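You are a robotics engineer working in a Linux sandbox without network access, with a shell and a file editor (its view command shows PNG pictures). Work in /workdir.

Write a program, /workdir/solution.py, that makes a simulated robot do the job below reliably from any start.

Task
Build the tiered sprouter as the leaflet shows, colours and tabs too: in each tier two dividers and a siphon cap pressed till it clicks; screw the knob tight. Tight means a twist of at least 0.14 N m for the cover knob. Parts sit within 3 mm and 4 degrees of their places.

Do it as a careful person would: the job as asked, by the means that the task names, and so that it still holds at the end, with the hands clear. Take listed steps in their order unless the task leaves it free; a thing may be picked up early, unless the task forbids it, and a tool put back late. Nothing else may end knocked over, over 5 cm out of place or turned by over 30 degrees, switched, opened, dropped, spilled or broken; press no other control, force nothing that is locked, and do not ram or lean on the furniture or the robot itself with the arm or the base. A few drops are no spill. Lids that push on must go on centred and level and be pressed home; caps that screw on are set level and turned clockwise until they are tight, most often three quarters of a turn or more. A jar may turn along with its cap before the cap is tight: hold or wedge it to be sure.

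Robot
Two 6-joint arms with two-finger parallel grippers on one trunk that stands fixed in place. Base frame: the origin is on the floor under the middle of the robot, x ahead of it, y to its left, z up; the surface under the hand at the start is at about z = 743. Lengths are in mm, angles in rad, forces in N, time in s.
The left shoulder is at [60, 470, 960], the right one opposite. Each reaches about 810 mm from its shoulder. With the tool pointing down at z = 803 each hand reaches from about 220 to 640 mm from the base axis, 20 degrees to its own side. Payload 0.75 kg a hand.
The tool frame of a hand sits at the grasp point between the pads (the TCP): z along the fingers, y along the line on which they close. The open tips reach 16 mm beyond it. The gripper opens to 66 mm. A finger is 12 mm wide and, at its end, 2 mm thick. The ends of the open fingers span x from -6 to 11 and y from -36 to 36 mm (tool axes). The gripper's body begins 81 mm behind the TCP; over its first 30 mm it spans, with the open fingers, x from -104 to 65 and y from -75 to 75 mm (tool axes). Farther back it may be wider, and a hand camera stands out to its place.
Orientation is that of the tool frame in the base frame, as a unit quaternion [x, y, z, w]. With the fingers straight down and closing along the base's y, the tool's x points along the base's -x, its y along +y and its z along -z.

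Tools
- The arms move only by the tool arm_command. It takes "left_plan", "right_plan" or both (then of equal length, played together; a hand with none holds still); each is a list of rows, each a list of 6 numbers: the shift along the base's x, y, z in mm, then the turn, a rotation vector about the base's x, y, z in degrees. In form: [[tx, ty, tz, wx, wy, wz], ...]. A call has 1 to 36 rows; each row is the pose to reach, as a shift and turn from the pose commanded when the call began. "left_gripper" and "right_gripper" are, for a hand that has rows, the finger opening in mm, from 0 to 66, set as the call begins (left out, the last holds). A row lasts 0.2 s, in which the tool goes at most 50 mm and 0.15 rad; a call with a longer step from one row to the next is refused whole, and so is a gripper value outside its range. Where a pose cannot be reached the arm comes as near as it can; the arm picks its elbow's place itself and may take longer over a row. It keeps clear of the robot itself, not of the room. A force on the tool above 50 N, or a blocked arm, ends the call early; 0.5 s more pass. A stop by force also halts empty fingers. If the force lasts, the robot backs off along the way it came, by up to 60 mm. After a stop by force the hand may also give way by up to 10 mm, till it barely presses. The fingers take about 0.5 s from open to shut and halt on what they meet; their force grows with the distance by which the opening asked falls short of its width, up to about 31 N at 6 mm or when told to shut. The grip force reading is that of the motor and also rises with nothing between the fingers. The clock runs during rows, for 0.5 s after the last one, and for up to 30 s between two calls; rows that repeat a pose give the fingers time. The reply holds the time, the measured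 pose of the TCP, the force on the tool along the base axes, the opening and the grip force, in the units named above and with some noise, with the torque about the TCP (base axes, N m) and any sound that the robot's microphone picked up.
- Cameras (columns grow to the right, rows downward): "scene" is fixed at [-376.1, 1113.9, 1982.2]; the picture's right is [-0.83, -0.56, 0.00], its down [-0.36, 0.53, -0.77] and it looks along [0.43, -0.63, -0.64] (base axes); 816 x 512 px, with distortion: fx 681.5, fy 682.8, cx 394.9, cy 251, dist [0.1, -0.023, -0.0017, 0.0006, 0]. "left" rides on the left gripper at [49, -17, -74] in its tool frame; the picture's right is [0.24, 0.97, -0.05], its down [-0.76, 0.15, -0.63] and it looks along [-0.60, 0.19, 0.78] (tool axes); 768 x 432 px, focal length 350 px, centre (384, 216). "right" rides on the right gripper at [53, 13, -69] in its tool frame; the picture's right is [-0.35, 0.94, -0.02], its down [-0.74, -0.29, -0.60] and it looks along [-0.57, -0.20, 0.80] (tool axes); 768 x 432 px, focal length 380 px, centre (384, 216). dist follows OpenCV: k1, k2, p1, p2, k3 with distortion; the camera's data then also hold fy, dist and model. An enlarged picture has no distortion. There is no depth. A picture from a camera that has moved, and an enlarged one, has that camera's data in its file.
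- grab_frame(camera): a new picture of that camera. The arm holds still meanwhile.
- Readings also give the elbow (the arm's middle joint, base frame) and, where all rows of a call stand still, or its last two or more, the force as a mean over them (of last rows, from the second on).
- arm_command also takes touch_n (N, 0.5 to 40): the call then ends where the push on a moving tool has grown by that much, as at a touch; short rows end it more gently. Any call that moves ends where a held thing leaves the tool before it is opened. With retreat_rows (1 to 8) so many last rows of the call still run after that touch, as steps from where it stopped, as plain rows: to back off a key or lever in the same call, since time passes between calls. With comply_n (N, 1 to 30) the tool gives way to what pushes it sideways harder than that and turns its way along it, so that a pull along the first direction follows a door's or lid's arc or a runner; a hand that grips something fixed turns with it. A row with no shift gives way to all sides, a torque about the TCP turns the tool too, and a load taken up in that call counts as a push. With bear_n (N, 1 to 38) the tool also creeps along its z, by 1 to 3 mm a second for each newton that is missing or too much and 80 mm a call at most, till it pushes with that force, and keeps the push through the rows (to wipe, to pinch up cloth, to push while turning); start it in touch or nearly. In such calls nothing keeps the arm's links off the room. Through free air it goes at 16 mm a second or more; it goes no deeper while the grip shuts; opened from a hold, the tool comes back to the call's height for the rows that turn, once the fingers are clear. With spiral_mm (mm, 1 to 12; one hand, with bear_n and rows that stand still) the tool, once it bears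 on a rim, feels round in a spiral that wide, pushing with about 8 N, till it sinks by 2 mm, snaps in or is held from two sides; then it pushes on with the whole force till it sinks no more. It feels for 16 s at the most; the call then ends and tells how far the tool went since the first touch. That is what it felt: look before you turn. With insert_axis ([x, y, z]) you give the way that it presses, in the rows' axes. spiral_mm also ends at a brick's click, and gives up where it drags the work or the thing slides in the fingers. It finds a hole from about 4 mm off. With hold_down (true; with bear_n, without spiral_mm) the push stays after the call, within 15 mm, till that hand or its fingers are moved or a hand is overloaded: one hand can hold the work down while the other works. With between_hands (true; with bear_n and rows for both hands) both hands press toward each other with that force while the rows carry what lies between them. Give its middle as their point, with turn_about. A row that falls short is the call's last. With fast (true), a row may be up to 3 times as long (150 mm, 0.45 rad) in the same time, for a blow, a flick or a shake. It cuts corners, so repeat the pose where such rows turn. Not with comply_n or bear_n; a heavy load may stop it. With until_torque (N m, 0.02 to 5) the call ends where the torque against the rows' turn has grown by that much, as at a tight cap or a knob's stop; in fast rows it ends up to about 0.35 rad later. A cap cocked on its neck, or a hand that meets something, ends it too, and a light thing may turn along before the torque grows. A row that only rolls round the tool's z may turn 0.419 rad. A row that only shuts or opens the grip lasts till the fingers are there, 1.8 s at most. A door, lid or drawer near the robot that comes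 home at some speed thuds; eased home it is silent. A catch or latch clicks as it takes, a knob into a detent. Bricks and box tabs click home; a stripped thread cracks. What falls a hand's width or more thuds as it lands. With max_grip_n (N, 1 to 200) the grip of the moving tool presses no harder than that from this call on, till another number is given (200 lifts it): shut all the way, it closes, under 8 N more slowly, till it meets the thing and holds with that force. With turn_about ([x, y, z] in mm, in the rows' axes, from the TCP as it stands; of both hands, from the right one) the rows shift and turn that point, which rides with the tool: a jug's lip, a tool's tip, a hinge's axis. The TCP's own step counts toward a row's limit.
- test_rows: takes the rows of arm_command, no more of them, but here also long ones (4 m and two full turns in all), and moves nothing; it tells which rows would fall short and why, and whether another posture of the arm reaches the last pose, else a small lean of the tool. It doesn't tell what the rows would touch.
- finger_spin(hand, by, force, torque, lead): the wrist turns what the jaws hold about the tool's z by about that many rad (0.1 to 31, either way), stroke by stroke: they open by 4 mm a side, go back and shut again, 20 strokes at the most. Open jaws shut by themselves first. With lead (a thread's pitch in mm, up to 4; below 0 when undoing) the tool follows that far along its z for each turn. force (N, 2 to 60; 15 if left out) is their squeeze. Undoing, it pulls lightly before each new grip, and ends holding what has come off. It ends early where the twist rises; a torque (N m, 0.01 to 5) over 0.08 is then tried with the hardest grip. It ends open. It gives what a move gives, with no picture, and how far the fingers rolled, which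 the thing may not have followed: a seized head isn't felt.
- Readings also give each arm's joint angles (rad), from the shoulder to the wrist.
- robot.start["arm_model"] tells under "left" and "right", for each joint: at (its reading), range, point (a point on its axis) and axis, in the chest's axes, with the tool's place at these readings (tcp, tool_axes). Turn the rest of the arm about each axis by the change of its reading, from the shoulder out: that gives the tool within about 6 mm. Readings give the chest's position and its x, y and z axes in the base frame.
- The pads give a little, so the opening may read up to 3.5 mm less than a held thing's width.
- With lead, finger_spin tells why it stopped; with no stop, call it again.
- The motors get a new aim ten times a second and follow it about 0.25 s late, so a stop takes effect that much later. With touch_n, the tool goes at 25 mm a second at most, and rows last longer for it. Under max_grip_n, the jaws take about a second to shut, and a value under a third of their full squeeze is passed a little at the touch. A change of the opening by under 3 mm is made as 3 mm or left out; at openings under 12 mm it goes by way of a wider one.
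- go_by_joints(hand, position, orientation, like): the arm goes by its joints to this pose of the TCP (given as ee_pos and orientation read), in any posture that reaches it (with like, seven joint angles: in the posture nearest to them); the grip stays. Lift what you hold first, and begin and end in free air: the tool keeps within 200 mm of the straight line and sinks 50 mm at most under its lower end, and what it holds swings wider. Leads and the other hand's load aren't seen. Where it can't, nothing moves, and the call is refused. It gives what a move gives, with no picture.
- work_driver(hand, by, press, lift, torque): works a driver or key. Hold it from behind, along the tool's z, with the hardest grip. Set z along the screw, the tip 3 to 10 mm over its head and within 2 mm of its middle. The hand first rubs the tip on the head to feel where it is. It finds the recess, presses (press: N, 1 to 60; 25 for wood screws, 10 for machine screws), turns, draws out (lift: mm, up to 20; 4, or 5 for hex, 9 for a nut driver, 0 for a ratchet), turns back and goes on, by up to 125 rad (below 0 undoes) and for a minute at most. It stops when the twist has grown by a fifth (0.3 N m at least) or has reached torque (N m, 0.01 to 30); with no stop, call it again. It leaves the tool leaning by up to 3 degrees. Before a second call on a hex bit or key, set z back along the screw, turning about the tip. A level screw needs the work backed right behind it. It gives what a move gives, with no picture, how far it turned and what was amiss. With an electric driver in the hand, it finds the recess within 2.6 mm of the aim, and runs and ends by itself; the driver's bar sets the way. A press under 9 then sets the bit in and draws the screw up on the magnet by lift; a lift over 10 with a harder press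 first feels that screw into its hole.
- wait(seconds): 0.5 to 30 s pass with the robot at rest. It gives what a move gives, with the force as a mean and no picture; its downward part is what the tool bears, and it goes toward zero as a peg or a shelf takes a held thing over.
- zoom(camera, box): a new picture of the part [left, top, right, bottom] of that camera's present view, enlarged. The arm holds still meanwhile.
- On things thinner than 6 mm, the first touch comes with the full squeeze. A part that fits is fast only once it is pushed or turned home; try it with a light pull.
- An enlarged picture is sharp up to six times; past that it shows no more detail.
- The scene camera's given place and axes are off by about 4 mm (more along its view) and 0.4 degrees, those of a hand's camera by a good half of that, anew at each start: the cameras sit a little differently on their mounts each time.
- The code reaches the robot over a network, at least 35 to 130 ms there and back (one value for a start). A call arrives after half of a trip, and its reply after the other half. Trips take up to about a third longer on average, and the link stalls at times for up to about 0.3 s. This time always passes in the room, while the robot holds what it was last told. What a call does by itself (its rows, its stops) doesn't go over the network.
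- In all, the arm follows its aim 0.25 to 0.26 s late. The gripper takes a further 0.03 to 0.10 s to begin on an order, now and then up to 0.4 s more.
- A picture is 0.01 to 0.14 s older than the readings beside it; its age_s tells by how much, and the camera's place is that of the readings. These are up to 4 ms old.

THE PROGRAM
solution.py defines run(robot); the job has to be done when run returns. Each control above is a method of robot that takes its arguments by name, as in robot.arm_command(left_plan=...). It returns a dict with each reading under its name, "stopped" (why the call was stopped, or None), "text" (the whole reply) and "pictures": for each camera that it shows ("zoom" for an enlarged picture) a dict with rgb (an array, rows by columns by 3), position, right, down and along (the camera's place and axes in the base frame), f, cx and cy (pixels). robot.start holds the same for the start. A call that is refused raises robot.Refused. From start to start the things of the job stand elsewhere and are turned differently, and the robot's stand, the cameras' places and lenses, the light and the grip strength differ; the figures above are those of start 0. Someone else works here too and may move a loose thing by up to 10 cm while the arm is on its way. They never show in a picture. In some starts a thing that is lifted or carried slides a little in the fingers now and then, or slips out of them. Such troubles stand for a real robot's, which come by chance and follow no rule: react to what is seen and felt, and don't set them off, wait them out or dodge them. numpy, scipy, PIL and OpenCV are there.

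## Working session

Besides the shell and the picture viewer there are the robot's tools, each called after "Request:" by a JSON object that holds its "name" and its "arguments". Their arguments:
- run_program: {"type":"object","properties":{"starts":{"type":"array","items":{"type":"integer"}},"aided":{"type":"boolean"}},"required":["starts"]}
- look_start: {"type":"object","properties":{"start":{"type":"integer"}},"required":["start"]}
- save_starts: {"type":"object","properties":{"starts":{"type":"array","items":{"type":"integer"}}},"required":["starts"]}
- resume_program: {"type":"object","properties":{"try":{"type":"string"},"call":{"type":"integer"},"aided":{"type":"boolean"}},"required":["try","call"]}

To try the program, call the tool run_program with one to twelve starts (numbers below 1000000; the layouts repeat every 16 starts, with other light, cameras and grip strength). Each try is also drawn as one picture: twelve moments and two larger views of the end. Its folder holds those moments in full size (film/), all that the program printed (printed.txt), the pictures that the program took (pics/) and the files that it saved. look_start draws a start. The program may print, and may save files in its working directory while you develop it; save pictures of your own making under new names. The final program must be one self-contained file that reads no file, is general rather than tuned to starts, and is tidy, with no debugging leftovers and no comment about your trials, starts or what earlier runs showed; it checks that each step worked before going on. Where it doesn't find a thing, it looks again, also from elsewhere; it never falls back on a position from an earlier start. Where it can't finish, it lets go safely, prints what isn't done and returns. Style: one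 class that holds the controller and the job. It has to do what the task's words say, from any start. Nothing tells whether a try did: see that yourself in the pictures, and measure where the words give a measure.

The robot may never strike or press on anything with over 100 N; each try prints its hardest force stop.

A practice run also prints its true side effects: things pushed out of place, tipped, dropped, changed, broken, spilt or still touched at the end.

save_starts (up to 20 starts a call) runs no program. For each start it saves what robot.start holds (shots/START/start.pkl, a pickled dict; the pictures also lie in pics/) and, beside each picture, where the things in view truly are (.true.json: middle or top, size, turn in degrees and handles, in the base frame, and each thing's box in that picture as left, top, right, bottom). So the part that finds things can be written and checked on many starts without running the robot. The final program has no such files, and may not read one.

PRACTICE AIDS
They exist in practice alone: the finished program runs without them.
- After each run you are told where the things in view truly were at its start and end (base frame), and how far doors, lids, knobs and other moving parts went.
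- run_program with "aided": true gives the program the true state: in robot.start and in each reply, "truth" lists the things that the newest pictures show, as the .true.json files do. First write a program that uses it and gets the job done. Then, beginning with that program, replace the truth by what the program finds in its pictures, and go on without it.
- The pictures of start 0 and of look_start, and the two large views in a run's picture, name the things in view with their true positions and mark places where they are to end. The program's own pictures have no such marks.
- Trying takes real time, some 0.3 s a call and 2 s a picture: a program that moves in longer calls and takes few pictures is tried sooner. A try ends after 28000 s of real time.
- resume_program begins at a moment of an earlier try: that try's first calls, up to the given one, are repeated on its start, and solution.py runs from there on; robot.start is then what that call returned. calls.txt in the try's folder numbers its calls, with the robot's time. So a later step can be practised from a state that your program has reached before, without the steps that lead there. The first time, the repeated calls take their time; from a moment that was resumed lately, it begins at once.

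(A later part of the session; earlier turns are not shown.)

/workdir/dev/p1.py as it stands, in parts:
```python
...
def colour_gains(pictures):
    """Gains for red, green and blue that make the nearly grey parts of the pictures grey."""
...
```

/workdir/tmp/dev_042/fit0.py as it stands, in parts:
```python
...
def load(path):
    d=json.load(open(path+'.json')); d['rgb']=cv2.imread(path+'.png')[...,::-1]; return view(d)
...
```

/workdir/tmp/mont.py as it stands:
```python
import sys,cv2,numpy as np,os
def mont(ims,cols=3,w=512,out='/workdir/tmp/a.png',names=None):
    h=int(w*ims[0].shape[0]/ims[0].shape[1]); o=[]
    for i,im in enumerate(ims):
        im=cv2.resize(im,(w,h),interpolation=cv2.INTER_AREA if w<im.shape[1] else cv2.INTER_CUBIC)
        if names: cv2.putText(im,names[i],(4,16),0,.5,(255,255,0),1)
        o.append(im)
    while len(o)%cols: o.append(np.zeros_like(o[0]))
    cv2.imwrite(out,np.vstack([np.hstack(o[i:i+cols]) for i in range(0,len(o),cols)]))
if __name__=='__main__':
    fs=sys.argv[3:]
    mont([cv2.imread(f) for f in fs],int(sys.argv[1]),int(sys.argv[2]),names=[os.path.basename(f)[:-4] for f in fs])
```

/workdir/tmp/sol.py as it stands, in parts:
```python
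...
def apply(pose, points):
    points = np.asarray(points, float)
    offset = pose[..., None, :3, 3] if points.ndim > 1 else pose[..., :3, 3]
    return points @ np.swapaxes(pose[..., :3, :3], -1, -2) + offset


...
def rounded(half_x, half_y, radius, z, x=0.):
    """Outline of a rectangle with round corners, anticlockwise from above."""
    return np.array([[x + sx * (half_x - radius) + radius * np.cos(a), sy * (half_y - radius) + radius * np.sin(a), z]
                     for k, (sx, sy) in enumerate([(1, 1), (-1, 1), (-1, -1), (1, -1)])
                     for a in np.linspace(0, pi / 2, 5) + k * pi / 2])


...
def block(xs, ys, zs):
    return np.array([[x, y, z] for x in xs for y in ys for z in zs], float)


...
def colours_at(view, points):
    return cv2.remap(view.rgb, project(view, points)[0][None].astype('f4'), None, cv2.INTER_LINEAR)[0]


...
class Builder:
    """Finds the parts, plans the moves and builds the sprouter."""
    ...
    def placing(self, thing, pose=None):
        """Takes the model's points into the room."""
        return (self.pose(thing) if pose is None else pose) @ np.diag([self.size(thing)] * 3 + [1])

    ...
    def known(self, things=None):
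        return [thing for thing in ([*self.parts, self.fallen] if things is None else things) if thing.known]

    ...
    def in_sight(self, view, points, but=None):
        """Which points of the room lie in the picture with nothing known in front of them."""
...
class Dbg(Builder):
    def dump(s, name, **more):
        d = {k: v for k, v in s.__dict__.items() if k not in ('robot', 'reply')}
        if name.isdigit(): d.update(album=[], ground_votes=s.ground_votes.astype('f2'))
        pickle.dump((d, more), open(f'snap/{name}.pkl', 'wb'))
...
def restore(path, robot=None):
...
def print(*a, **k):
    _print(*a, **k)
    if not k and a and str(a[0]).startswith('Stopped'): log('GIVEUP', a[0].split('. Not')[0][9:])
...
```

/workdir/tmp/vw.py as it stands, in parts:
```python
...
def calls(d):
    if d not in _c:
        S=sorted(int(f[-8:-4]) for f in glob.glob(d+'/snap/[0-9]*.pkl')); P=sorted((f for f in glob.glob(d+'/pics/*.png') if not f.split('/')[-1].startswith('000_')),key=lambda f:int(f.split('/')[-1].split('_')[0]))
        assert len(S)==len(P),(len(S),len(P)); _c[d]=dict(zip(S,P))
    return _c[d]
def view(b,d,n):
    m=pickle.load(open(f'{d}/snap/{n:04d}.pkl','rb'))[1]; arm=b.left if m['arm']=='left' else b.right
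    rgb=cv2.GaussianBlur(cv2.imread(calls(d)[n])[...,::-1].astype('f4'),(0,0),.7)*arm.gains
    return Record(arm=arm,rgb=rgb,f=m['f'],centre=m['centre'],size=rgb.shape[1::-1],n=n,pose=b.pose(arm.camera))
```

```bash
cd /workdir; cat dev/p6.py; cat tmp/vw.py; cat tmp/t2.py | head -60
```

```text
    # ------------------------------------------------------------ the job

    def place_base(self):
        """Moves the base, if need be, to where both hands can work on it."""
        for _ in range(5):
            if not self.find(self.base):
                continue
            sites, costs = self.sites()
            if self.site_cost(self.pose(self.base)[None])[0] < costs[0] + .5:
                return
            move = self.plan(self.base, sites, costs)
            if not move or (self.pick(move) and self.set_down(move, move.goal)):
                return
        raise RuntimeError('the base was not found')

    def gauge_base(self):
        """Lets each camera see the base from two sides, so that both arms agree on its place."""
        point = self.middle(self.base)
        for arm in sorted(self.arms, key=lambda arm: norm(self.pose(arm)[:3, 3] - point)):
            self.make_way(arm, shift(*point) @ DOWN)
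            for swing in (-.7, .7):
                if self.view_from(arm, point, 240, 55, self.outward(arm, point) + swing):
                    self.track(self.base, [self.look(arm, [self.base])], least=.7)

    def plan_restaging(self, thing):
        """A way to move a thing to a handy spot: upright if it can be, else lying so that it can be stood up next."""
        arm = self.other(thing.parent) if thing.parent in self.arms else self.nearest_arm(self.middle(thing))
        goals, rests, costs = self.resting_places(thing, arm)
        if thing.model.twins is None:
            lying = rests[lean(rests) > 1]
            raising = product(shift(*self.middle(thing, lying).T) @ turn(Z, np.arctan2(lying[:, Y, Z], lying[:, X, Z])),
                              turn(Y, radians(41)), BOTH_WAYS, DOWN @ shift(z=4) @ shift(*-TIP))
            raising = self.effort(arm, raising) + self.crowding(arm, raising, thing.model.gape, thing)
            costs[lean(rests) > 1] += 6 + raising.reshape(-1, 2).min(1)
        move = self.plan(thing, goals, costs, 50)
        if move:
            move.rest = rests[abs(goals - move.goal).sum((1, 2)).argmin()]
        return move

    def restage(self, things):
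        """Moves the easiest of the things, none of which can be fitted from where it lies, to a better place."""
        move = min(filter(None, map(self.plan_restaging, things)), key=lambda move: move.cost, default=None)
        if things and not move:
            raise RuntimeError(f'the {things[0].name} cannot be reached')
        if move and self.pick(move):
            self.set_down(move, move.rest)

    def plan_offer(self, taker):
        """A way for the other arm to take the fallen divider by its edges and hold its upper edge out to the taker."""
        goals = product(shift(*np.meshgrid((340, 410), np.arange(-240, 241, 60), np.arange(860, 1020, 50))),
                        turn(Z, around(12)), turn(Y, -pi / 4))
        takes = goals @ self.sized(LYING @ pinches(shift(z=14) @ turn(Z, pi / 2), 0)) @ shift(*-TIP)
        costs = (self.effort(taker, takes) + self.crowding(taker, takes, OPEN, self.fallen) + goals[:, Z, 3] / 100
                 + 3 * ramp(self.room_round(goals[:, :3, 3], self.fallen), 50, 0))
        return self.plan(self.fallen, goals, costs, 70, taker)

    def raise_divider(self, divider):
        """Looks for a divider that has fallen over, and stands it up again."""
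        self.put(self.fallen, self.table, self.pose(divider), SKID)
        self.lose(self.fallen)
        if not self.find(self.fallen):
            return
        if lean(self.pose(self.fallen) @ LYING) > .8:
            move = min(filter(None, map(self.plan_offer, self.arms)), key=lambda move: move.cost, default=None)
            if not (move and self.pick(move) and self.travel(move.arm, self.carrying(move, move.goal))):
                return
            self.track_held(self.fallen, [self.look(move.arm, [self.fallen])])
        holder, self.fallen.known = self.fallen.parent, False
        for _ in range(3):
            self.put(divider, holder, self.pose(self.fallen) @ self.sized(LYING), FALLEN.play)
            if holder in self.arms:
                self.restage([divider])
            if not (self.left.held or self.right.held):
                return
        self.lose(divider)
        self.put_back(holder)

    def choose(self, found, support, place):
        """The best way to bring one of the things to the place, or None."""
        moves = []
        for thing in found:
            if lean(self.pose(thing)) < .3:
                is_round = thing.model.twins is None
                goals = self.pose(support) @ self.sized(place) @ (turn(Z, around(24)) if is_round else thing.model.twins)
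                watcher = self.other(self.nearest_arm(self.middle(thing)))
                hiding = (unit(goals[:, :2, 3] - watcher.shoulder[:2]) * goals[:, :2, Y]).sum(1) ** 2
                moves.append(self.plan(thing, goals, hiding * is_round))
        return min(filter(None, moves), key=lambda move: move.cost, default=None)

    def at_hand(self, choices, support):
        """The loose ones among the choices whose poses are sure; just that one, if one is already on the support."""
        loose = [thing for thing in choices if not thing.fitted]
        for thing in loose:
            if (thing.disturbed or not self.known(loose)) and not self.find(thing) and thing.model is DIVIDER:
                self.raise_divider(thing)
        return [thing for thing in loose if thing.parent is support] or list(filter(self.find, self.known(loose)))

    def add(self, choices, support, place):
        """Fits one of the choices at a place on the support."""
        attempts = list(range(len(SPREADS)))
        for thing in (*choices, self.fallen):
            thing.missed = 0
        for _ in range(14):
            found = self.at_hand(choices, support)
            move = self.choose(found, support, place)
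            if not move:
                self.restage(found)
                continue
            move.support, move.place = support, inv(self.pose(support)) @ move.goal
            self.stand_by(move)
            if move.thing.parent is support:
                self.find_stack(move)
            if self.pick(move) and self.seat(move, attempts.pop(0)):
                move.thing.fitted = True
                return
            if not attempts:
                break
        raise RuntimeError(f'the {choices[0].model.name} could not be fitted')

    def steps(self):
        support, place = self.base, shift(z=36)
        for tier in self.tiers:
            yield [tier], support, place
            yield self.dividers, tier, shift(-SLOT_X, 0, 8)
            yield self.dividers, tier, shift(SLOT_X, 0, 8)
            yield self.caps, tier, shift(STEM_X, 0, 10)
            support, place = tier, shift(z=34) @ turn(Z, pi)
        yield [self.cover], support, place
        yield [self.knob], self.cover, shift(z=21)

    def withdraw(self):
        """Puts back whatever is still held, and takes both hands away."""
        for arm in self.arms:
            with suppress(RuntimeError, self.robot.Refused):
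                self.put_back(arm)
        for arm in self.arms:
            with suppress(self.robot.Refused):
                self.park(arm)

    def build(self):
        try:
            self.begin()
            self.survey()
            self.place_base()
            self.gauge_base()
            self.base.fitted = True
            for step in self.steps():
                self.add(*step)
            print('The sprouter is built and its knob is tight.')
        except (RuntimeError, self.robot.Refused) as trouble:
            missing = [thing.name for thing in self.parts if not thing.fitted]
            print(f'Stopped: {trouble}. Not fitted: {", ".join(missing)}.')
        self.withdraw()


def run(robot):
    Builder(robot).build()
import os,glob,sys,pickle,re; os.environ['OFFLINE']='1'
from sol import *
import sol
_c={}
def calls(d):
    if d not in _c:
        S=sorted(int(f[-8:-4]) for f in glob.glob(d+'/snap/[0-9]*.pkl')); P=sorted((f for f in glob.glob(d+'/pics/*.png') if not f.split('/')[-1].startswith('000_')),key=lambda f:int(f.split('/')[-1].split('_')[0]))
        assert len(S)==len(P),(len(S),len(P)); _c[d]=dict(zip(S,P))
    return _c[d]
def view(b,d,n):
    m=pickle.load(open(f'{d}/snap/{n:04d}.pkl','rb'))[1]; arm=b.left if m['arm']=='left' else b.right
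    rgb=cv2.GaussianBlur(cv2.imread(calls(d)[n])[...,::-1].astype('f4'),(0,0),.7)*arm.gains
    return Record(arm=arm,rgb=rgb,f=m['f'],centre=m['centre'],size=rgb.shape[1::-1],n=n,pose=b.pose(arm.camera))
from vw import *
import sol
sol.log=lambda *a:0
old_sight=Builder.sight
MODE=[0]
def sight(s,v,t):
    r=old_sight(s,v,t)
    if MODE[0] and t.model is DIVIDER and len(r.points):
        eye=apply(inv(s.placing(t)),s.pose(v.arm.camera)[:3,3])
        if abs(unit(eye)[0])<.3:
            r.sure=r.sure&(r.points[:,2]>20)
    return r
Builder.sight=sight
R=[]
for d in sorted(glob.glob('../runs/04[27]_*')):
    if not glob.glob(d+'/snap/[0-9]*.pkl'): continue
    first=False
    for l in open(d+'/log.txt'):
        if ' seat ' in l: first=True
        if not (first and re.match(r'  #\[\d+, \d+\] \w\w divider',l)): continue
        first=False
        n=int(re.findall(r'\d+',l)[1])
        name=l.split('] ')[1][3:12]
        b,m=restore(f'{d}/snap/{n:04d}.pkl'); t=[t for t in b.parts if t.name==name][0]
        if t.parent not in b.arms: continue
        V=[view(b,d,n-1),view(b,d,n)]; mem=b.remember(t); out=[]
        for MODE[0] in range(4):
            b.recall(t,mem); b.put(t,t.parent,b.pose(t),[GRASP,GRASP,(1.5,.2,2,.01,.04,.006),(1.5,.15,2,.005,.04,.004)][MODE[0]],apply(b.pose(t.parent),TIP)); b.loosen(t,SLIDE,apply(b.pose(t.parent),TIP)); r=Builder.fit(b,t,V); lx=abs(b.state[t.at[3]])*57.3
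            b.loosen(b.base,.2*SKID); r2=Builder.fit(b,t.parent.move.support,V)
            out.append((r.quality,r.score,r.surprise,lx,r2.surprise))
        R.append(out)
        o=np.array(out)
        if o[:,3].max()>1.6 or o[:,0].min()<.58: print(d[-2:],n,o[:,[0,3,4]].T.round(2).tolist())
R=np.array(R); np.set_printoptions(precision=2); print(len(R))
for k in range(5): print(np.percentile(R[:,:,k],[0,5,50] if k<2 else [50,90,100],axis=0))
```

```bash
cd /workdir/tmp; cat > t4.py <<'E'
from vw import *
import sol
sol.log=lambda *a:0
out=[]
for d in sorted(glob.glob('../runs/04[78]_*')):
    C=calls(d); ns=sorted(C)
    for n in ns[12::4]:
        b,m=restore(f'{d}/snap/{n:04d}.pkl'); v=view(b,d,n)
        for t in b.known(b.tiers):
            P=np.vstack([rounded(75.6,55.6,6,z) for z in (15,25)]+[block(np.linspace(-60,60,9),(-56,56,-52,52),(15,25,32)),block((-76,76,-72,72),np.linspace(-40,40,7),(15,25)),block(np.linspace(-60,40,6),np.linspace(-40,40,5),(9,))])
            P=apply(b.placing(t),P); s=Builder.in_sight(b,v,P)
            if s.sum()<25: continue
            c=colours_at(v,P[s]); h=cv2.cvtColor(np.ascontiguousarray(c[None],'f4'),cv2.COLOR_RGB2HSV)[0]
            out.append((d[-2:],n,m['arm'],v.f>400,t.tone,*np.median(h,0)))
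pickle.dump(out,open('hues.pkl','wb'))
E
time python3 t4.py; cat > t5.py <<'E'
import pickle,numpy as np
o=pickle.load(open('hues.pkl','rb'))
for r in sorted({x[0] for x in o}):
    s=r+' '
    for tone in ('orange','yellow','green'):
        s+=' | '
        for arm in ('left','right'):
            h=np.array([x[5:] for x in o if x[0]==r and x[2]==arm and x[4]==tone])
            if len(h): s+=' %3.0f-%3.0f-%3.0f s%.2f'%(*np.percentile(h[:,0],[10,50,90]),np.median(h[:,1]))
    print(s)
E
python3 t5.py
```

```text
33  |   22- 24- 24 s0.87  19- 22- 23 s0.85 |   44- 45- 47 s0.86  40- 41- 41 s0.85 |   94- 97-106 s0.56 105-107-107 s0.66
40  |   28- 28- 30 s0.99  24- 25- 27 s0.95 |   48- 49- 50 s0.85  45- 46- 47 s0.95 |   96-107-113 s0.38  95-110-111 s0.53
54  |   25- 26- 28 s0.92  24- 25- 27 s0.86 |   42- 42-258 s0.78  37- 40- 45 s0.77 |   84- 89-107 s0.46  81- 86-109 s0.41
55  |   20- 21- 23 s0.76  17- 21- 25 s0.78 |   40- 42- 46 s0.69  36- 42- 45 s0.73 |  110-117-133 s0.39 104-112-112 s0.49
56  |   24- 27- 27 s0.94  18- 19- 21 s0.83 |   44- 46- 47 s0.74  39- 41- 43 s0.82 |  104-110-113 s0.32 107-111-113 s0.48
57  |   25- 26- 27 s0.83  22- 25- 25 s0.89 |   42- 43- 44 s0.80  42- 43- 45 s0.78 |   81-104-110 s0.37  94-109-110 s0.48
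58  |   21- 22- 23 s0.84  18- 19- 22 s0.82 |   42- 45- 48 s0.80  40- 42- 47 s0.81 |   93-105-109 s0.55  67-100-103 s0.45
59  |   26- 27- 29 s0.81  21- 23- 23 s0.91 |   48- 51- 51 s0.73  40- 44- 46 s0.84 |  110-111-111 s0.52  99-107-108 s0.63
60  |   22- 22- 23 s0.90  24- 26- 29 s0.88 |   40- 41- 43 s0.84  45- 46- 47 s0.76 |   80- 93-105 s0.52  97-107-115 s0.46
62  |   22- 23- 25 s0.84  21- 22- 23 s0.92 |   42- 43- 44 s0.78  40- 42- 46 s0.89 |   98-100-103 s0.49 106-109-109 s0.63
63  |   18- 21- 21 s0.78  19- 21- 22 s0.72 |   44- 45- 46 s0.73  39- 43- 43 s0.69 |  102-105-110 s0.53 100-103-107 s0.50
64  |   24- 25- 25 s0.84  24- 24- 25 s0.84 |   45- 47- 48 s0.74  42- 43- 44 s0.80 |  104-106-108 s0.42 104-108-109 s0.55
65  |   16- 18- 18 s0.83  16- 17- 20 s0.76 |   36- 38- 38 s0.80  36- 36- 41 s0.77 |   89- 96-104 s0.31  88-103-105 s0.54
66  |   21- 22- 23 s0.78  16- 19- 21 s0.82 |   42- 46- 48 s0.75  42- 44- 45 s0.80 |  103-107-108 s0.55 100-107-111 s0.59
67  |   23- 23- 23 s0.83  17- 20- 23 s0.82 |   43- 44- 45 s0.79  38- 41- 41 s0.86 |   97-105-105 s0.56  92-102-105 s0.56
68  |   22- 23- 24 s0.82  21- 21- 23 s0.81 |   42- 43- 44 s0.77  39- 40- 43 s0.70 |   99-105-109 s0.39  96-107-112 s0.49
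69  |   17- 18- 18 s0.75  17- 18- 21 s0.77 |   38- 39- 39 s0.71  36- 37- 39 s0.71 |   97- 99-104 s0.30  89-103-105 s0.52
70  |   21- 21- 24 s0.86  21- 23- 25 s0.81 |   40- 42-234 s0.78  40- 42- 44 s0.73 |   88- 97-106 s0.57  92- 99-106 s0.55
71  |   27- 29- 30 s0.86  25- 29- 31 s0.88 |   47- 50- 51 s0.82  45- 46- 52 s0.79 |  116-117-117 s0.47  99-110-112 s0.52
72  |   27- 28- 28 s0.99  23- 24- 27 s0.97 |   46- 48- 49 s0.89  44- 46- 47 s0.89 |   90-109-110 s0.52 105-110-114 s0.61
73  |   18- 21- 22 s0.77  18- 22- 23 s0.79 |   41- 42- 46 s0.72  40- 40- 42 s0.72 |  106-111-155 s0.37  96- 98-113 s0.48
74  |   20- 20- 22 s0.76  22- 22- 26 s0.87 |   38- 39- 41 s0.77  40- 42- 44 s0.75 |   98-107-110 s0.39 104-108-110 s0.48
75  |   34- 34- 35 s0.93  26- 32- 40 s0.80 |   52- 56- 57 s0.82  51- 56- 57 s0.80 |  114-124-125 s0.52 108-110-121 s0.55
76  |   17- 20- 20 s0.75  17- 18- 19 s0.68 |   43- 44- 44 s0.67  39- 40- 41 s0.64 |   99-100-105 s0.49  99-104-107 s0.43
real	0m46.040s
user	0m42.583s
sys	0m2.737s
```

```bash
cd /workdir/tmp; cat > t5.py <<'E'
import pickle,numpy as np
from vw import *
o=pickle.load(open('hues.pkl','rb'))
for r in sorted({x[0] for x in o}):
    s=r+' '
    for tone in ('orange','yellow','green'):
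        s+=' | '
        for arm in ('left','right'):
          for z in (False,True):
            h=np.array([x[5:] for x in o if x[0]==r and x[2]==arm and x[4]==tone and x[3]==z])
            s+=' %3.0f'%np.median(h[:,0]) if len(h) else '   -'
    d=glob.glob(f'../runs/04[78]_start{r}')[0]; ns=sorted(calls(d))
    for n in (ns[0],ns[-1]):
        b,m=restore(f'{d}/snap/{n:04d}.pkl'); s+=' |'+' '.join('%.2f,%.2f'%(a.gains[0]/a.gains[1],a.gains[2]/a.gains[1]) for a in b.arms)
    print(s)
E
python3 t5.py; python3 - <<'E'
import os
os.chdir('/workdir/tmp')
import sys; sys.path.insert(0,'.')
from vw import *
d='../runs/048_start75'; C=calls(d); ns=sorted(C); print([ (n,C[n].split('/')[-1]) for n in ns[:30]])
E
```

```text
33  |   18  24   -  22 |    -  45   -  41 |    -  97   - 107 |0.95,0.96 1.03,0.97 |0.95,0.96 1.02,0.98
40  |    -  28  26  25 |    -  49  45  47 |  111 107 110 109 |0.99,1.15 0.98,1.13 |0.99,1.15 0.98,1.14
54  |    -  26  26  24 |    -  42  45  40 |    -  89 109  84 |1.02,1.12 1.03,1.08 |1.04,1.10 1.02,1.09
55  |    -  21  25  21 |    -  42  45  38 |    - 117 112 110 |1.01,1.02 1.06,1.02 |1.01,1.03 1.06,1.04
56  |   25  27  19   - |   44  46  40  43 |  106 110 104 112 |0.93,1.09 1.02,1.08 |0.93,1.08 1.01,1.10
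57  |    -  26  25  25 |    -  43  45  43 |    - 104   - 109 |1.02,1.08 1.00,1.19 |1.05,1.07 1.00,1.19
58  |   23  22  23  19 |   44  48  42  42 |  105 105 101  92 |0.92,1.01 0.90,1.07 |0.92,1.01 0.88,1.09
59  |    -  27  22  23 |    -  51  40  46 |    - 111  95 107 |0.92,1.05 1.01,1.05 |0.92,1.05 1.00,1.05
60  |   23  22  29  25 |   43  41  47  46 |  107  93 114 102 |1.08,1.06 0.97,1.02 |1.08,1.06 0.97,1.03
62  |    -  23  20  22 |    -  43  42  46 |    - 100 107 109 |0.94,0.96 0.99,0.88 |0.95,0.96 0.98,0.89
63  |    -  21   -  21 |    -  45   -  43 |    - 105   - 103 |1.00,1.03 0.97,1.08 |1.02,1.01 0.97,1.08
64  |    -  25   -  24 |    -  47   -  43 |    - 106   - 108 |0.95,1.01 0.98,1.02 |0.95,1.00 0.97,1.03
65  |    -  18  20  17 |    -  38  41  36 |    -  96 103 103 |0.97,1.02 1.02,1.01 |0.98,1.02 1.01,1.03
66  |   20  22  15  21 |   42  46  39  44 |  106 107 103 107 |0.92,1.05 0.93,1.03 |0.92,1.05 0.92,1.04
67  |    -  23   -  20 |   45  43   -  41 |    - 105   - 102 |1.01,1.07 1.07,1.10 |1.02,1.07 1.06,1.10
68  |   24  23  27  21 |   43  43  43  40 |  107 105 110 107 |0.92,1.09 0.95,1.17 |0.92,1.11 0.95,1.18
69  |    -  18  21  18 |    -  39  39  37 |    -  99 105  90 |0.98,1.12 0.99,1.05 |0.98,1.12 0.99,1.05
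70  |   21  21  22  23 |   44  42  41  42 |    -  97 103  99 |1.04,1.13 1.04,1.02 |1.07,1.11 1.03,1.03
71  |    -  29   -  29 |    -  50   -  46 |    - 117   - 110 |1.00,0.97 0.97,0.92 |0.98,0.99 0.96,0.92
72  |    -  28  25  24 |    -  48  47  45 |    - 109 114 110 |1.04,1.00 1.03,1.02 |1.05,0.99 1.03,1.03
73  |    -  21  23  21 |    -  42  42  40 |    - 111   -  98 |0.91,1.11 0.94,1.12 |0.92,1.11 0.94,1.13
74  |    -  20  26  22 |    -  39  45  41 |    - 107 110 108 |1.03,1.09 0.96,1.03 |1.03,1.08 0.95,1.04
75  |    -  34  26  33 |   47  56  45  56 |  107 124 108 121 |0.85,1.07 0.90,1.01 |0.85,1.06 0.89,1.01
76  |    -  20   -  18 |    -  44   -  40 |    - 100   - 104 |1.01,0.99 1.05,1.03 |1.00,0.99 1.05,1.04
[(4, '005_left.png'), (6, '008_right.png'), (8, '011_left.png'), (10, '014_left.png'), (12, '017_right.png'), (14, '019_left.png'), (17, '023_left.png'), (19, '026_left.png'), (21, '028_left.png'), (23, '031_left.png'), (25, '034_left.png'), (27, '036_left.png'), (29, '039_left.png'), (32, '043_right.png'), (34, '046_right.png'), (36, '048_right.png'), (38, '051_right.png'), (40, '053_right.png'), (42, '056_right.png'), (44, '058_right.png'), (46, '061_right.png'), (48, '063_left.png'), (50, '066_zoom.png'), (52, '068_zoom.png'), (54, '070_zoom.png'), (56, '073_left.png'), (58, '075_zoom.png'), (60, '078_zoom.png'), (62, '080_zoom.png'), (64, '082_zoom.png')]
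```

```bash
cd /workdir/tmp; python3 - <<'E'
from vw import *
for r in ('048_start75','047_start59','048_start66'):
  d='../runs/'+r; C=calls(d); ns=sorted(C)
  for arm in ('left','right'):
    s=''
    for n in ns[:150]:
        m=pickle.load(open(f'{d}/snap/{n:04d}.pkl','rb'))[1]
        if m['arm']!=arm: continue
        g=colour_gains([cv2.imread(C[n])[...,::-1]])
        s+=' %d%s:%.0f,%.0f'%(n,'z' if m['f']>400 else '',100*g[0]/g[1],100*g[2]/g[1])
    print(r,arm,s[:800])
E
cd ..; python3 tmp/mont.py 4 380 runs/048_start75/pics/{000_left,063_left,066_zoom,068_zoom,070_zoom,073_left,075_zoom,078_zoom}.png
```

```text
048_start75 left  4:85,106 8:85,106 10:86,106 14:85,106 17:85,107 19:86,106 21:85,107 23:85,106 25:85,106 27:85,106 29:85,106 48:85,105 50z:97,108 52z:97,107 54z:98,107 56:85,105 58z:97,108 60z:97,107 62z:95,115 64z:95,115 76z:95,114 78z:97,108 80z:96,108 88z:98,107 92z:98,107 99:86,106 102:86,106 113:86,106 120z:97,106 130z:97,107 132z:97,107 135z:97,107 139z:97,107 142z:97,107 150z:97,107 157z:97,107 171z:97,107 173z:97,107 176z:97,107 181z:97,107 184z:97,107 189z:97,107 196z:97,107 199z:98,105 201z:100,100 203z:98,105 205z:100,100 209z:100,100 216z:100,100 223z:100,100 226z:100,100 228z:100,100 237:86,105 240:86,105 247:86,105 267z:97,106 271z:97,106 285z:97,106 289z:97,106 303z:97,106 307z:97,106 321z:97,106 325z:97,106 339z:97,106 343z:97,106 357z:97,107 361z:97,106
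048_start75 right  6:89,101 12:89,101 32:90,101 34:89,101 36:89,101 38:89,101 40:89,102 42:89,102 44:89,101 46:90,101 83z:99,109 85z:100,108 96z:99,108 98z:99,107 101z:99,107 112z:99,107 119z:100,107 123z:102,106 126z:102,106 133z:100,107 136z:100,107 140:88,102 143:88,102 151:88,102 158z:100,106 162z:103,105 166z:102,105 174z:100,106 177z:100,107 182z:100,107 185:89,102 190:89,102 197z:101,107 234z:99,107 236z:100,107 239z:100,107 246z:100,107 257z:101,106 259:89,101 261z:100,106 263z:100,106 265z:100,106 269z:100,106 273:89,101 275:90,101 277:89,101 279z:100,107 281z:100,106 283z:100,106 287z:100,106 291:90,101 293:89,101 295:89,101 297z:100,106 299z:100,106 301z:100,106 305z:100,106 309:90,101 311:89,101 313:89,101 315z:100,106 317z:100,106 319z:100,106 323z:100,106 327:90,101 329:89,101 331:89,101 333z:
047_start59 left  4z:92,105 8z:91,105 10z:91,104 14z:92,104 17z:92,105 19z:92,105 21z:92,105 23z:92,104 25z:92,105 27z:91,105 29z:92,105 48z:93,104 50z:105,112 52z:105,112 54z:107,110 56z:92,105 58z:92,105 66z:105,112 70z:105,112 85z:105,112 87z:102,115 89z:104,114 97z:103,110 99z:102,110 107z:93,103 110z:93,104 119z:93,104 126z:106,111 138z:106,112 140z:106,112 144z:106,112 151z:106,112 154z:106,112 158z:106,112 165z:106,112 177z:106,112 179z:106,111 183z:106,112 191z:106,112 194z:106,112 199z:106,112 206z:106,112 209z:106,111 211z:107,109 213z:108,108 215z:100,100 218z:100,100 224z:100,100 231z:100,100 234z:100,100 237z:100,100 245z:93,104 248z:93,104 253z:93,104 271z:106,112 273z:105,111 277z:106,112 283z:106,112 290z:106,112 303z:106,112 305z:106,111 309z:106,111 317z:106,111 321z:106,111 328z:106,112 
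047_start59 right  6:101,105 12:101,105 32:101,105 34:100,106 36:100,105 38:100,106 40:100,106 42:100,106 44:100,105 46:101,105 60:100,105 62z:106,111 64z:106,111 92z:105,112 94z:105,111 104z:104,112 106z:105,111 109z:105,111 118z:105,112 125z:105,112 130z:105,108 134z:106,107 141z:106,111 145z:106,111 152z:106,111 155z:106,111 159:101,106 166z:106,110 170z:107,108 173z:107,108 180z:106,111 184z:106,111 192z:106,111 195:100,105 200:100,105 207z:106,111 242z:106,111 244z:106,111 247z:106,111 252z:106,111 263z:107,110 266z:107,110 274z:106,110 278z:106,110 284z:106,110 291z:106,111 295z:105,108 298z:106,106 306z:106,111 310z:106,111 318z:106,111 322z:106,111 329z:105,111 336z:106,111 340z:107,109 343z:108,106 352z:106,111 355z:106,111 361:100,106 365:100,106 370:101,106 377z:106,111 403z:106,111 405z:106,111 
048_start66 left  4:92,105 8:92,105 10:92,105 15:92,105 17:92,105 19:92,105 21:92,104 23:92,105 25:91,105 27:91,105 46:92,104 84z:97,113 86z:100,109 90:100,100 92:100,100 102:90,105 106:90,105 113:90,105 116:90,105 123:90,106 134z:100,108 136z:100,108 139z:100,108 146z:100,108 149z:100,108 154z:100,108 161z:100,108 172z:100,108 174z:100,108 177z:100,108 182z:100,108 186z:100,108 192z:100,108 199z:100,108 202z:102,106 204z:102,107 206z:102,107 208z:101,108 210z:102,107 212:92,104 214z:103,106 216z:102,107 220z:102,106 225z:102,107 232z:102,107 235z:104,104 238z:104,104 245z:100,108 249:91,105 255:91,105 263z:100,110 265z:101,109 267z:101,108 270z:101,108 274:92,105 282:92,104 286:92,104 292:92,104 295:92,104 302z:100,108 313z:100,109 315z:100,109 318z:100,109 324z:100,109 328z:100,109 335z:100,109 342z:100,
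048_start66 right  6:92,104 12:92,105 30:92,104 32:92,104 34:92,104 36:92,104 38:92,104 40:93,104 42:93,103 44:93,103 48z:101,108 50z:102,107 52z:98,112 56z:97,113 71z:97,115 73:93,104 75z:98,114 77z:98,113 79z:100,110 81z:99,111 96z:102,108 101z:102,107 105z:102,107 112z:102,107 115z:102,107 122z:102,108 126z:103,105 130z:103,104 137z:103,107 140z:103,107 147:93,104 150:93,104 155:93,104 162z:103,107 166z:103,105 168z:102,105 175z:103,107 178z:103,106 183z:103,107 187z:103,107 193z:104,109 200z:103,107 242z:102,108 244z:102,108 248z:102,108 254z:102,108 279z:102,108 281z:102,108 285z:102,107 291z:102,108 294z:102,108 301z:102,108 306z:100,107 308z:100,107 316z:103,106 319z:103,105 325z:103,104 329z:102,103 336z:102,103 343z:103,106 347z:104,103 349z:105,102 358z:102,106 362z:102,106 365z:103,106 369:93,103
```

View /workdir/tmp/a.png

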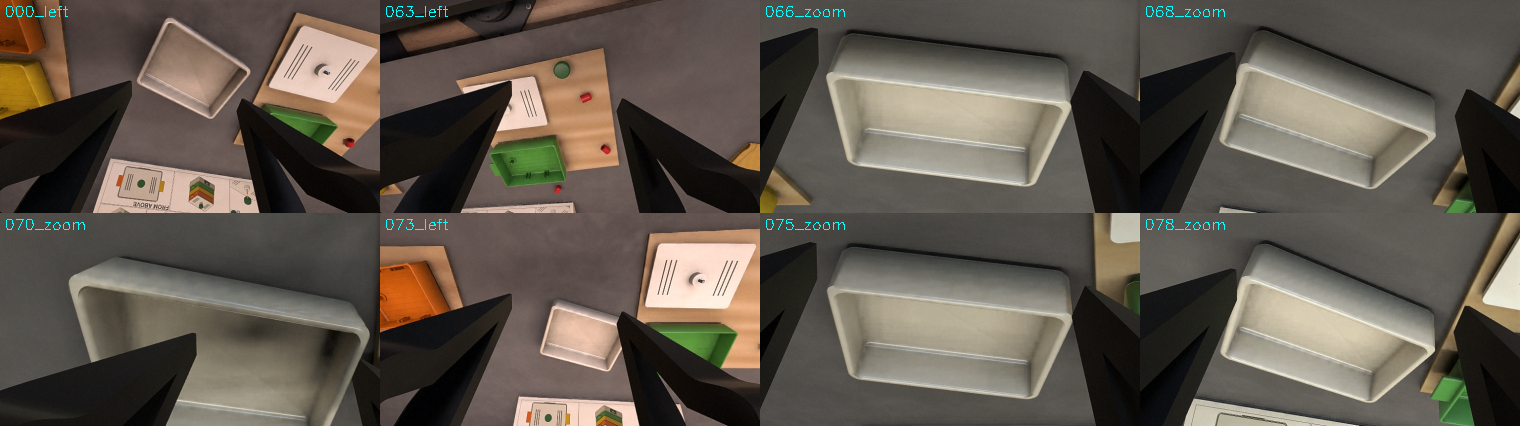

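```bash
cd /workdir/tmp; cat > t4.py <<'E'
from vw import *
import sol
sol.log=lambda *a:0
out=[]
for d in sorted(glob.glob('../runs/04[78]_*')):
    C=calls(d); ns=sorted(C); G={'left':[],'right':[]}
    for n in ns[:110]:
        if 'zoom' in C[n]:
            m=pickle.load(open(f'{d}/snap/{n:04d}.pkl','rb'))[1]
            G[m['arm']].append(colour_gains([cv2.imread(C[n])[...,::-1]]))
    G={k:np.median(v,0) for k,v in G.items()}
    pickle.dump(G,open(d+'/zg.pkl','wb'))
    print(d[-2:],{k:(v/v[1]).round(2).tolist() for k,v in G.items()})
    for n in ns[3::3]:
        b,m=restore(f'{d}/snap/{n:04d}.pkl')
        if 'zoom' in C[n]:
            for a in b.arms: a.gains=G[a.name].astype('f4')
        v=view(b,d,n)
        for t in b.known(b.tiers):
            P=np.vstack([rounded(75.6,55.6,6,z) for z in (15,25)]+[block(np.linspace(-60,60,9),(-56,56,-52,52),(15,25,32)),block((-76,76,-72,72),np.linspace(-40,40,7),(15,25)),block(np.linspace(-60,40,6),np.linspace(-40,40,5),(9,))])
            P=apply(b.placing(t),P); s=Builder.in_sight(b,v,P)
            if s.sum()<25: continue
            c=colours_at(v,P[s]); h=cv2.cvtColor(np.ascontiguousarray(c[None],'f4'),cv2.COLOR_RGB2HSV)[0]
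            out.append((d[-2:],n,m['arm'],'zoom' in C[n],t.tone,*np.median(h,0)))
pickle.dump(out,open('hues.pkl','wb'))
E
time python3 t4.py | cut -c1-200 | sed 's/[0-9]\{6,\}//g'; sed -i '/d=glob/,+2d' t5.py; python3 t5.py; cat ../dev/dbg.py
```

```text
33 {'left': [0., 1.0, 1.], 'right': [1., 1.0, 1.]}
40 {'left': [1., 1.0, 1.], 'right': [0., 1.0, 1.]}
54 {'left': [0., 1.0, 1.], 'right': [0., 1.0, 1.]}
55 {'left': [0., 1.0, 0.], 'right': [0., 1.0, 0.]}
56 {'left': [0., 1.0, 1.], 'right': [0., 1.0, 1.]}
57 {'left': [1., 1.0, 1.], 'right': [0., 1.0, 1.]}
58 {'left': [0., 1.0, 1.], 'right': [1.0, 1.0, 1.0]}
59 {'left': [1., 1.0, 1.], 'right': [1., 1.0, 1.]}
60 {'left': [1., 1.0, 1.], 'right': [1., 1.0, 1.]}
62 {'left': [0., 1.0, 1.], 'right': [1., 1.0, 0.]}
63 {'left': [1., 1.0, 1.0], 'right': [1., 1.0, 1.]}
64 {'left': [1.0, 1.0, 1.], 'right': [0., 1.0, 1.]}
65 {'left': [0., 1.0, 1.0], 'right': [0., 1.0, 0.]}
66 {'left': [1.0, 1.0, 1.], 'right': [1., 1.0, 1.]}
67 {'left': [1., 1.0, 1.], 'right': [1., 1.0, 1.]}
68 {'left': [0., 1.0, 1.], 'right': [0., 1.0, 1.]}
69 {'left': [0., 1.0, 1.], 'right': [1.0, 1.0, 1.]}
70 {'left': [1., 1.0, 1.], 'right': [1., 1.0, 1.]}
71 {'left': [1., 1.0, 1.], 'right': [1.0, 1.0, 1.]}
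72 {'left': [1., 1.0, 1.], 'right': [1., 1.0, 1.]}
73 {'left': [0., 1.0, 1.], 'right': [0., 1.0, 1.]}
74 {'left': [0., 1.0, 1.0], 'right': [0., 1.0, 1.]}
75 {'left': [0., 1.0, 1.], 'right': [1.0, 1.0, 1.]}
76 {'left': [1., 1.0, 1.], 'right': [1., 1.0, 1.]}
33  |   19  21  17  22 |   40  42  41  40 |   93  97  92 108
40  |   29  27  27  27 |   45  46  44  45 |  112 105 100 111
54  |   27  29  26  28 |   45  47  45  46 |  110  99 109 101
55  |   20  23  25  21 |   43  43  45  41 |  105 110 112 108
56  |   26  26  20  22 |   44  45  39  44 |  106 106   - 111
57  |   27  26  25  26 |   44  44  45  45 |  113 104 101 108
58  |   23  22  22  18 |   43  51  65  36 |  103 115 100  91
59  |   18  22  23  21 |   40  42  41  41 |  102 103 104 105
60  |   24  22  26  22 |   43  42  45  42 |  103  97 115 101
62  |   27  22  21  22 |   45  41  41  41 |  103 103 108 105
63  |   17  18  20  18 |   41  39  41  38 |  105  94 105  95
64  |   24  22  25  24 |   41  43  43  44 |  107 106 106 108
65  |   20  18  19  18 |   42  39  40  38 |  107  93 104  90
66  |   22  19  16  17 |   41  41  37  39 |  106  99 103  95
67  |   24  22  22  22 |   45  41  41  41 |  111 105 106 101
68  |   24  23  33  23 |   43  43  44  41 |  102 102 109 105
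69  |   19  19  21  18 |   39  39  42  37 |  105  97 105  96
70  |   23  22  26  20 |   43  42  43  40 |    -  96 111 100
71  |   28  27  25  27 |   48  47  45  48 |  114 114 112 112
72  |   21  27  26  28 |   45  46  47  46 |  111 105 114 112
73  |   23  22  22  22 |   43  42  42  42 |  108 103 102 105
74  |   22  25  26  23 |   41  44  45  43 |  105 111 109 105
75  |   27  30  26  30 |   47  49  47  49 |  109 114 109 116
76  |   19  17  17  16 |   39  38  37  36 |   96  94 105  95


# ======================================================== development only
import os, pickle, time, sys, traceback, copy
np.set_printoptions(precision=1, suppress=True, linewidth=200)
LOG = None
def log(*a):
    global LOG
    if LOG is None: LOG = open('log.txt', 'w') if not os.environ.get('OFFLINE') else sys.stdout
    print(*a, file=LOG, flush=True)
class Tap:
    def __init__(s, robot, n=0): s.r = robot; s.start = robot.start; s.Refused = robot.Refused; s.n = n; s.truth = robot.start.get('truth'); s.clock = 0
    def __getattr__(s, name):
        def call(**kw):
            if s.clock > 2500: raise TimeoutError('dev time limit')
            out = getattr(s.r, name)(**kw); s.n += 1; s.clock = out.get('clock', s.clock)
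            open('texts.txt', 'a').write(f"#{s.n} {name} { {k: np.round(v, 2).tolist() if isinstance(v, list) else v for k, v in kw.items()} }\n" + ('' if out['pictures'] else ' | '.join(l for l in out['text'].split('\n') if not l.startswith(('chest', 'truth'))) + '\n'))
            if s.n >= getattr(Tap, 'limit', 1e9): raise TimeoutError('call limit')
            if out.get('truth') and out['pictures']:
                new = out['truth']; many = ('bed divider', 'siphon cap')
                s.truth = new + [t for t in (s.truth or []) if not any(u['name'] == t['name'] and (t['name'] not in many or norm(np.subtract(u['centre'], t['centre'])) < 6) for u in new)]
            extra = [l for l in out['text'].split('\n') if not l.startswith(('clock', 'left_', 'right_', 'left joints', 'right joints', 'chest', 'truth', 'stopped'))] if not out['pictures'] else []
            if out.get('stopped') or extra: log(f'  #{s.n} {name}:', out.get('stopped'), ' | '.join(extra)[:400])
            return out
        return call
def overlay(b, sights, im=None):
    for s in sights:
        if not hasattr(s.view, 'im'): s.view.im = np.ascontiguousarray((255 * np.clip(s.view.rgb[..., ::-1] / 255, 0, 1) ** .8).astype('u1'))
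        s.view.pose = b.pose(s.view.arm.camera)
        for p, w in zip(project(s.view, apply(b.placing(s.thing), s.points))[0], s.weights):
            cv2.circle(s.view.im, tuple(np.clip(p * 16, -9e4, 9e4).astype(int).tolist()), 14, (255, 80, 0) if w > .5 else (255, 0, 255), -1, cv2.LINE_AA, 4)
        cv2.imwrite(f'ov/{s.view.n:04d}.jpg', s.view.im)
TRUE = {'base': ('sprouter base', (0, -.9, 21)), 'cover': ('sprouter cover', (0, 0, 15.5)), 'knob': ('cover knob', (0, 0, 9.5)), 'divider': ('bed divider', (0, 0, 12)), 'siphon': ('siphon cap', (0, 0, 10)), 'fallen': ('bed divider', (0, 0, 2))}
class Dbg(Builder):
    def dump(s, name, **more):
        d = {k: v for k, v in s.__dict__.items() if k not in ('robot', 'reply')}
        if name.isdigit(): d.update(album=[], ground_votes=s.ground_votes.astype('f2'))
        pickle.dump((d, more), open(f'snap/{name}.pkl', 'wb'))
    def look(s, arm, *a, **k):
        v = Builder.look(s, arm, *a, **k); v.n = s.robot.n
        s.dump(f'{v.n:04d}', arm=arm.name, f=v.f, centre=v.centre, truth=s.robot.truth)
        return v
    def off(s, thing):
        name, c = TRUE.get(thing.name.split()[0], (thing.name, (9, 0, 20)))
        p = apply(s.placing(thing), c); T = [t for t in (s.robot.truth or []) if t['name'] == name]
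        if not T: return f'at {p}'
        t = min(T, key=lambda t: norm(p - t['centre'])); M = s.pose(thing); per = 360 if thing.model in (TIER, BASE) else 180
        dy = (np.degrees(np.arctan2(M[1, 0], M[0, 0])) - t['yaw'] + per / 2) % per - per / 2
        return f"at {p.round()} err {p - t['centre']}" + (f' yaw {dy:.1f}' if thing.model.twins is not None else '') + f" tilt {np.degrees(lean(M)):.1f}/{t.get('tilt')}"
    def fit(s, thing, views, *a):
        t0 = time.process_time(); r = Builder.fit(s, thing, views, *a)
        if r.sights and os.path.isdir('ov'): overlay(s, r.sights)
        if thing.sized or r.quality < .6:
            line = (f'  #{[v.n for v in views]} {"".join(v.arm.name[0] for v in views)} {thing.name}: q {r.quality:.2f} sc {r.score:.2f} sh {r.share:.2f} su {r.surprise:.0f} ' + (s.off(thing) if thing.sized else ''))
            if getattr(s, 'hush', None) is None: log(line)
            else: s.hush.append(((r.quality + r.score) / 2 - r.surprise / 200, line))
        return r
    def check_mark(s, thing, view):
        was, home = thing.votes, thing.home; Builder.check_mark(s, thing, view)
        if was != thing.votes and (was < 1.3 or thing.votes < was or home is not thing.home): log('    mark', thing.name, round(was, 2), round(thing.votes, 2), 'flip' * (home is not thing.home), 'DISSENT' * bool(was and (thing.votes < was or home is not thing.home)))
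    def plan(s, thing, goals, *a, **k):
        t0 = time.process_time(); m = Builder.plan(s, thing, goals, *a, **k)
        if m: log(f'    plan {thing.name}: {m.arm.name} cost {m.cost:.1f} tilts {180 - np.degrees(lean(s.pose(thing) @ m.take)):.0f} {180 - np.degrees(lean(m.goal @ m.grip)):.0f} w {m.width:.1f} goal {m.goal[:3, 3].round()} lean {np.degrees(lean(m.goal)):.0f} yaw {np.degrees(np.arctan2(m.goal[1, 0], m.goal[0, 0])):.0f} cpu {time.process_time() - t0:.1f}')
        else: log('    plan', thing.name, None)
        return m
    def glide(s, arm, pose, *a, **k):
        n = s.robot.n; r = Builder.glide(s, arm, pose, *a, **k); m = change_between(pose, s.pose(arm))
        log(f'    glide x{s.robot.n - n} off {m[:3]} {np.degrees(m[3:])} F {arm.force} w {arm.width}')
        return r
    def follow(s, arm, waypoints, *a, **k):
        before = [arm.joints.copy(), arm.aim.copy(), np.array(waypoints[-1]) - ([arm.joints, *waypoints][-2])]; r = Builder.follow(s, arm, waypoints, *a, **k)
        open('moves.txt', 'a').write(' '.join(map(str, np.r_[arm is s.left, k.get('free', True) and r, bool(arm.held) and arm.held.model.radius, (a or [1])[0], np.ravel(before), waypoints[-1], arm.aim, arm.joints, arm.force].round(6))) + '\n')
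        if abs(arm.joints - waypoints[-1]).max() > .03: log('    !! lag', ((arm.joints - waypoints[-1]) * 1e3).round(), arm.force)
        return r
    def bear(s, arm, push, *a):
        p = s.pose(arm); r = Builder.bear(s, arm, push, *a); R = turn(Z, arm.joints[0])[:3, :3]
        log(f'    #{s.robot.n} bear {push:.0f}: moved {(s.pose(arm) - p)[:3, 3] @ R} z {s.level(arm):.1f} F {arm.force @ R} w {arm.width} tilt {180 - np.degrees(lean(p)):.0f}', s.reply.get('heard') or '')
        return r
    def stir(s, arm, radius, *a):
        p = s.pose(arm); h = s.misfit(arm.move).height; r = Builder.stir(s, arm, radius, *a); R = turn(Z, arm.joints[0])[:3, :3]
        log(f'    #{s.robot.n} stir {radius}: moved {(s.pose(arm) - p)[:3, 3] @ R} h {h:.1f} -> {s.misfit(arm.move).height:.1f} off {(s.pose(arm.held) - s.over(arm.move))[:2, 3] @ R[:2, :2]} F {arm.force @ R}')
        return r
    def is_past(s, move, gate):
        m = s.misfit(move); R = turn(Z, move.arm.joints[0])[:2, :2]; o = (s.pose(move.thing) - s.over(move))[:2, 3] @ R; r = Builder.is_past(s, move, gate)
        log(f'    #{s.robot.n} past {gate} {r}: h {m.height:.1f} top {m.top:.1f} -> {s.misfit(move).top:.1f} off {o} -> {(s.pose(move.thing) - s.over(move))[:2, 3] @ R}')
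        return r
    def route(s, *a):
        r = Builder.route(s, *a)
        if r.lack > 25: log(f'    route lack {r.lack:.0f} hindered {r.hindered}')
        return r
    def track_held(s, thing, views, *a):
        s.hush = []; r = Builder.track_held(s, thing, views, *a); lines = s.hush; s.hush = None
        for l in lines[:1]: log(l[1])
        if len(lines) > 1: log('  searched' + max(lines[1:])[1])
        return r
    def grip(s, arm, *a, **k):
        r = Builder.grip(s, arm, *a, **k); log(f'    #{s.robot.n} grip {a} w {arm.width} N {s.reply[arm.name + "_grasp_force"]} F {arm.force}')
        return r
    def watch(s, move, *a):
        r = Builder.watch(s, move, *a); m = change_between(move.place, inv(s.pose(move.support)) @ s.pose(move.thing))
        log(f'    watch {r} off {m[:3]} {np.degrees(m[3:])} inhand {s.state[move.thing.at] * np.repeat([1, 57.3], 3)}')
        return r
    def roll(s, arm, a):
        r = Builder.roll(s, arm, a)
        if r > .08 or a > 1: log(f'    #{s.robot.n} roll {a:.2f} q5 {arm.joints[5]:.2f} T {r} F {arm.force} z {s.pose(arm)[2, 3]:.1f}', s.reply.get('heard') or '')
        return r
    def watch_knob(s, move):
        r = Builder.watch_knob(s, move); T = {t['name']: t for t in s.robot.truth or []}
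        log(f'    watch_knob {r} h {s.misfit(move).height:.1f} shear {s.shear()[:2]} tool off {(s.pose(move.arm) - s.over(move) @ move.grip)[:3, 3]}', np.subtract(T['sprouter base']['centre'], T['sprouter cover']['centre'])[:2] + .9 * s.pose(s.base)[:2, 1] if T else '')
        return r
    def report(s):
        log('   size', s.size(), 'table', s.level(s.table), 'board', s.level(s.board))
        for t in s.known(): log('   =', t.name, t.checked, s.off(t), 'axis yaw', round(np.degrees(np.arctan2(*s.pose(t)[1::-1, 2]))) if t.model.twins is None else '')
        log('   unknown', [t.name for t in s.parts if not t.known])
def traced(name, snap=False):
    f = getattr(Builder, name, None)
    if f is None: return
    def g(s, *a, **k):
        brief = lambda v: v if isinstance(v, bool) else v.name if hasattr(v, 'name') else [brief(w) for w in v] if isinstance(v, list) and len(v) < 4 else v[:3, 3].round().tolist() if np.ndim(v) == 2 and np.shape(v) == (4, 4) else np.round(v, 2).tolist() if isinstance(v, (int, float, tuple)) or (isinstance(v, np.ndarray) and v.size < 4) else v if isinstance(v, str) else '.'
        n = s.robot.n; log(f'#{n} t={s.robot.clock:.0f} cpu={time.process_time():.0f} {name}', *[brief(v) for v in a])
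        if snap: s.dump(f'{name}_{n:04d}', args=a)
        r = f(s, *a, **k)
        if isinstance(r, (bool, np.bool_)) and not r: log(f'  #{s.robot.n} {name} FAILED')
        return r
    setattr(Dbg, name, g)
def restore(path, robot=None):
    d, more = pickle.load(open(path, 'rb')); b = Dbg.__new__(Dbg); b.sounds = ''; b.__dict__.update(d); b.robot = robot or Record(n=0, clock=0, truth=more.get('truth'))
    for t in b.parts: t.model = {'base': BASE, 'cover': COVER, 'knob': KNOB, 'divider': DIVIDER, 'siphon': CAP}.get(t.name.split()[0], TIER)
    for t in b.parts: t.doubted = getattr(t, 'doubted', False); t.missed = getattr(t, 'missed', 0); t.votes = getattr(t, 'votes', 0.); t.fumbles = getattr(t, 'fumbles', 0)
    if not hasattr(b, 'fallen'): b.fallen = b.part('fallen divider', FALLEN, 'white')
    b.fallen.model = FALLEN
    for a in b.arms:
        a.parked = getattr(a, 'parked', False); a.adrift = getattr(a, 'adrift', False)
        for k, f in a.fingers.items(): f.model = FINGERS[k]
    return b, more
_print = print
def print(*a, **k):
    _print(*a, **k)
    if not k and a and str(a[0]).startswith('Stopped'): log('GIVEUP', a[0].split('. Not')[0][9:])
def run(robot):
    os.makedirs('ov', exist_ok=True); os.makedirs('snap', exist_ok=True); cv2.setNumThreads(1)
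    if RESUME:
        b, more = restore(RESUME, Tap(robot, int(RESUME[-8:-4]))); b.read(robot.start); globals()['args'] = more.get('args')
    else: b = Dbg(Tap(robot))
    try: exec(MAIN, {**globals(), "b": b})
    except Exception: log(traceback.format_exc()); print(traceback.format_exc()[-150:])
    b.dump(f'end_{b.robot.n:04d}'); log('END', b.robot.n, b.robot.clock, 'cpu', time.process_time())
for n in 'search inspect view_from park pick set_down line_up press let_go lose approach knob_caught put_back'.split(): traced(n)
for n in 'survey place_base add seat thread screw stroke tighten restage raise_divider'.split(): traced(n, True)
real	1m29.781s
user	1m22.508s
sys	0m4.997s
```

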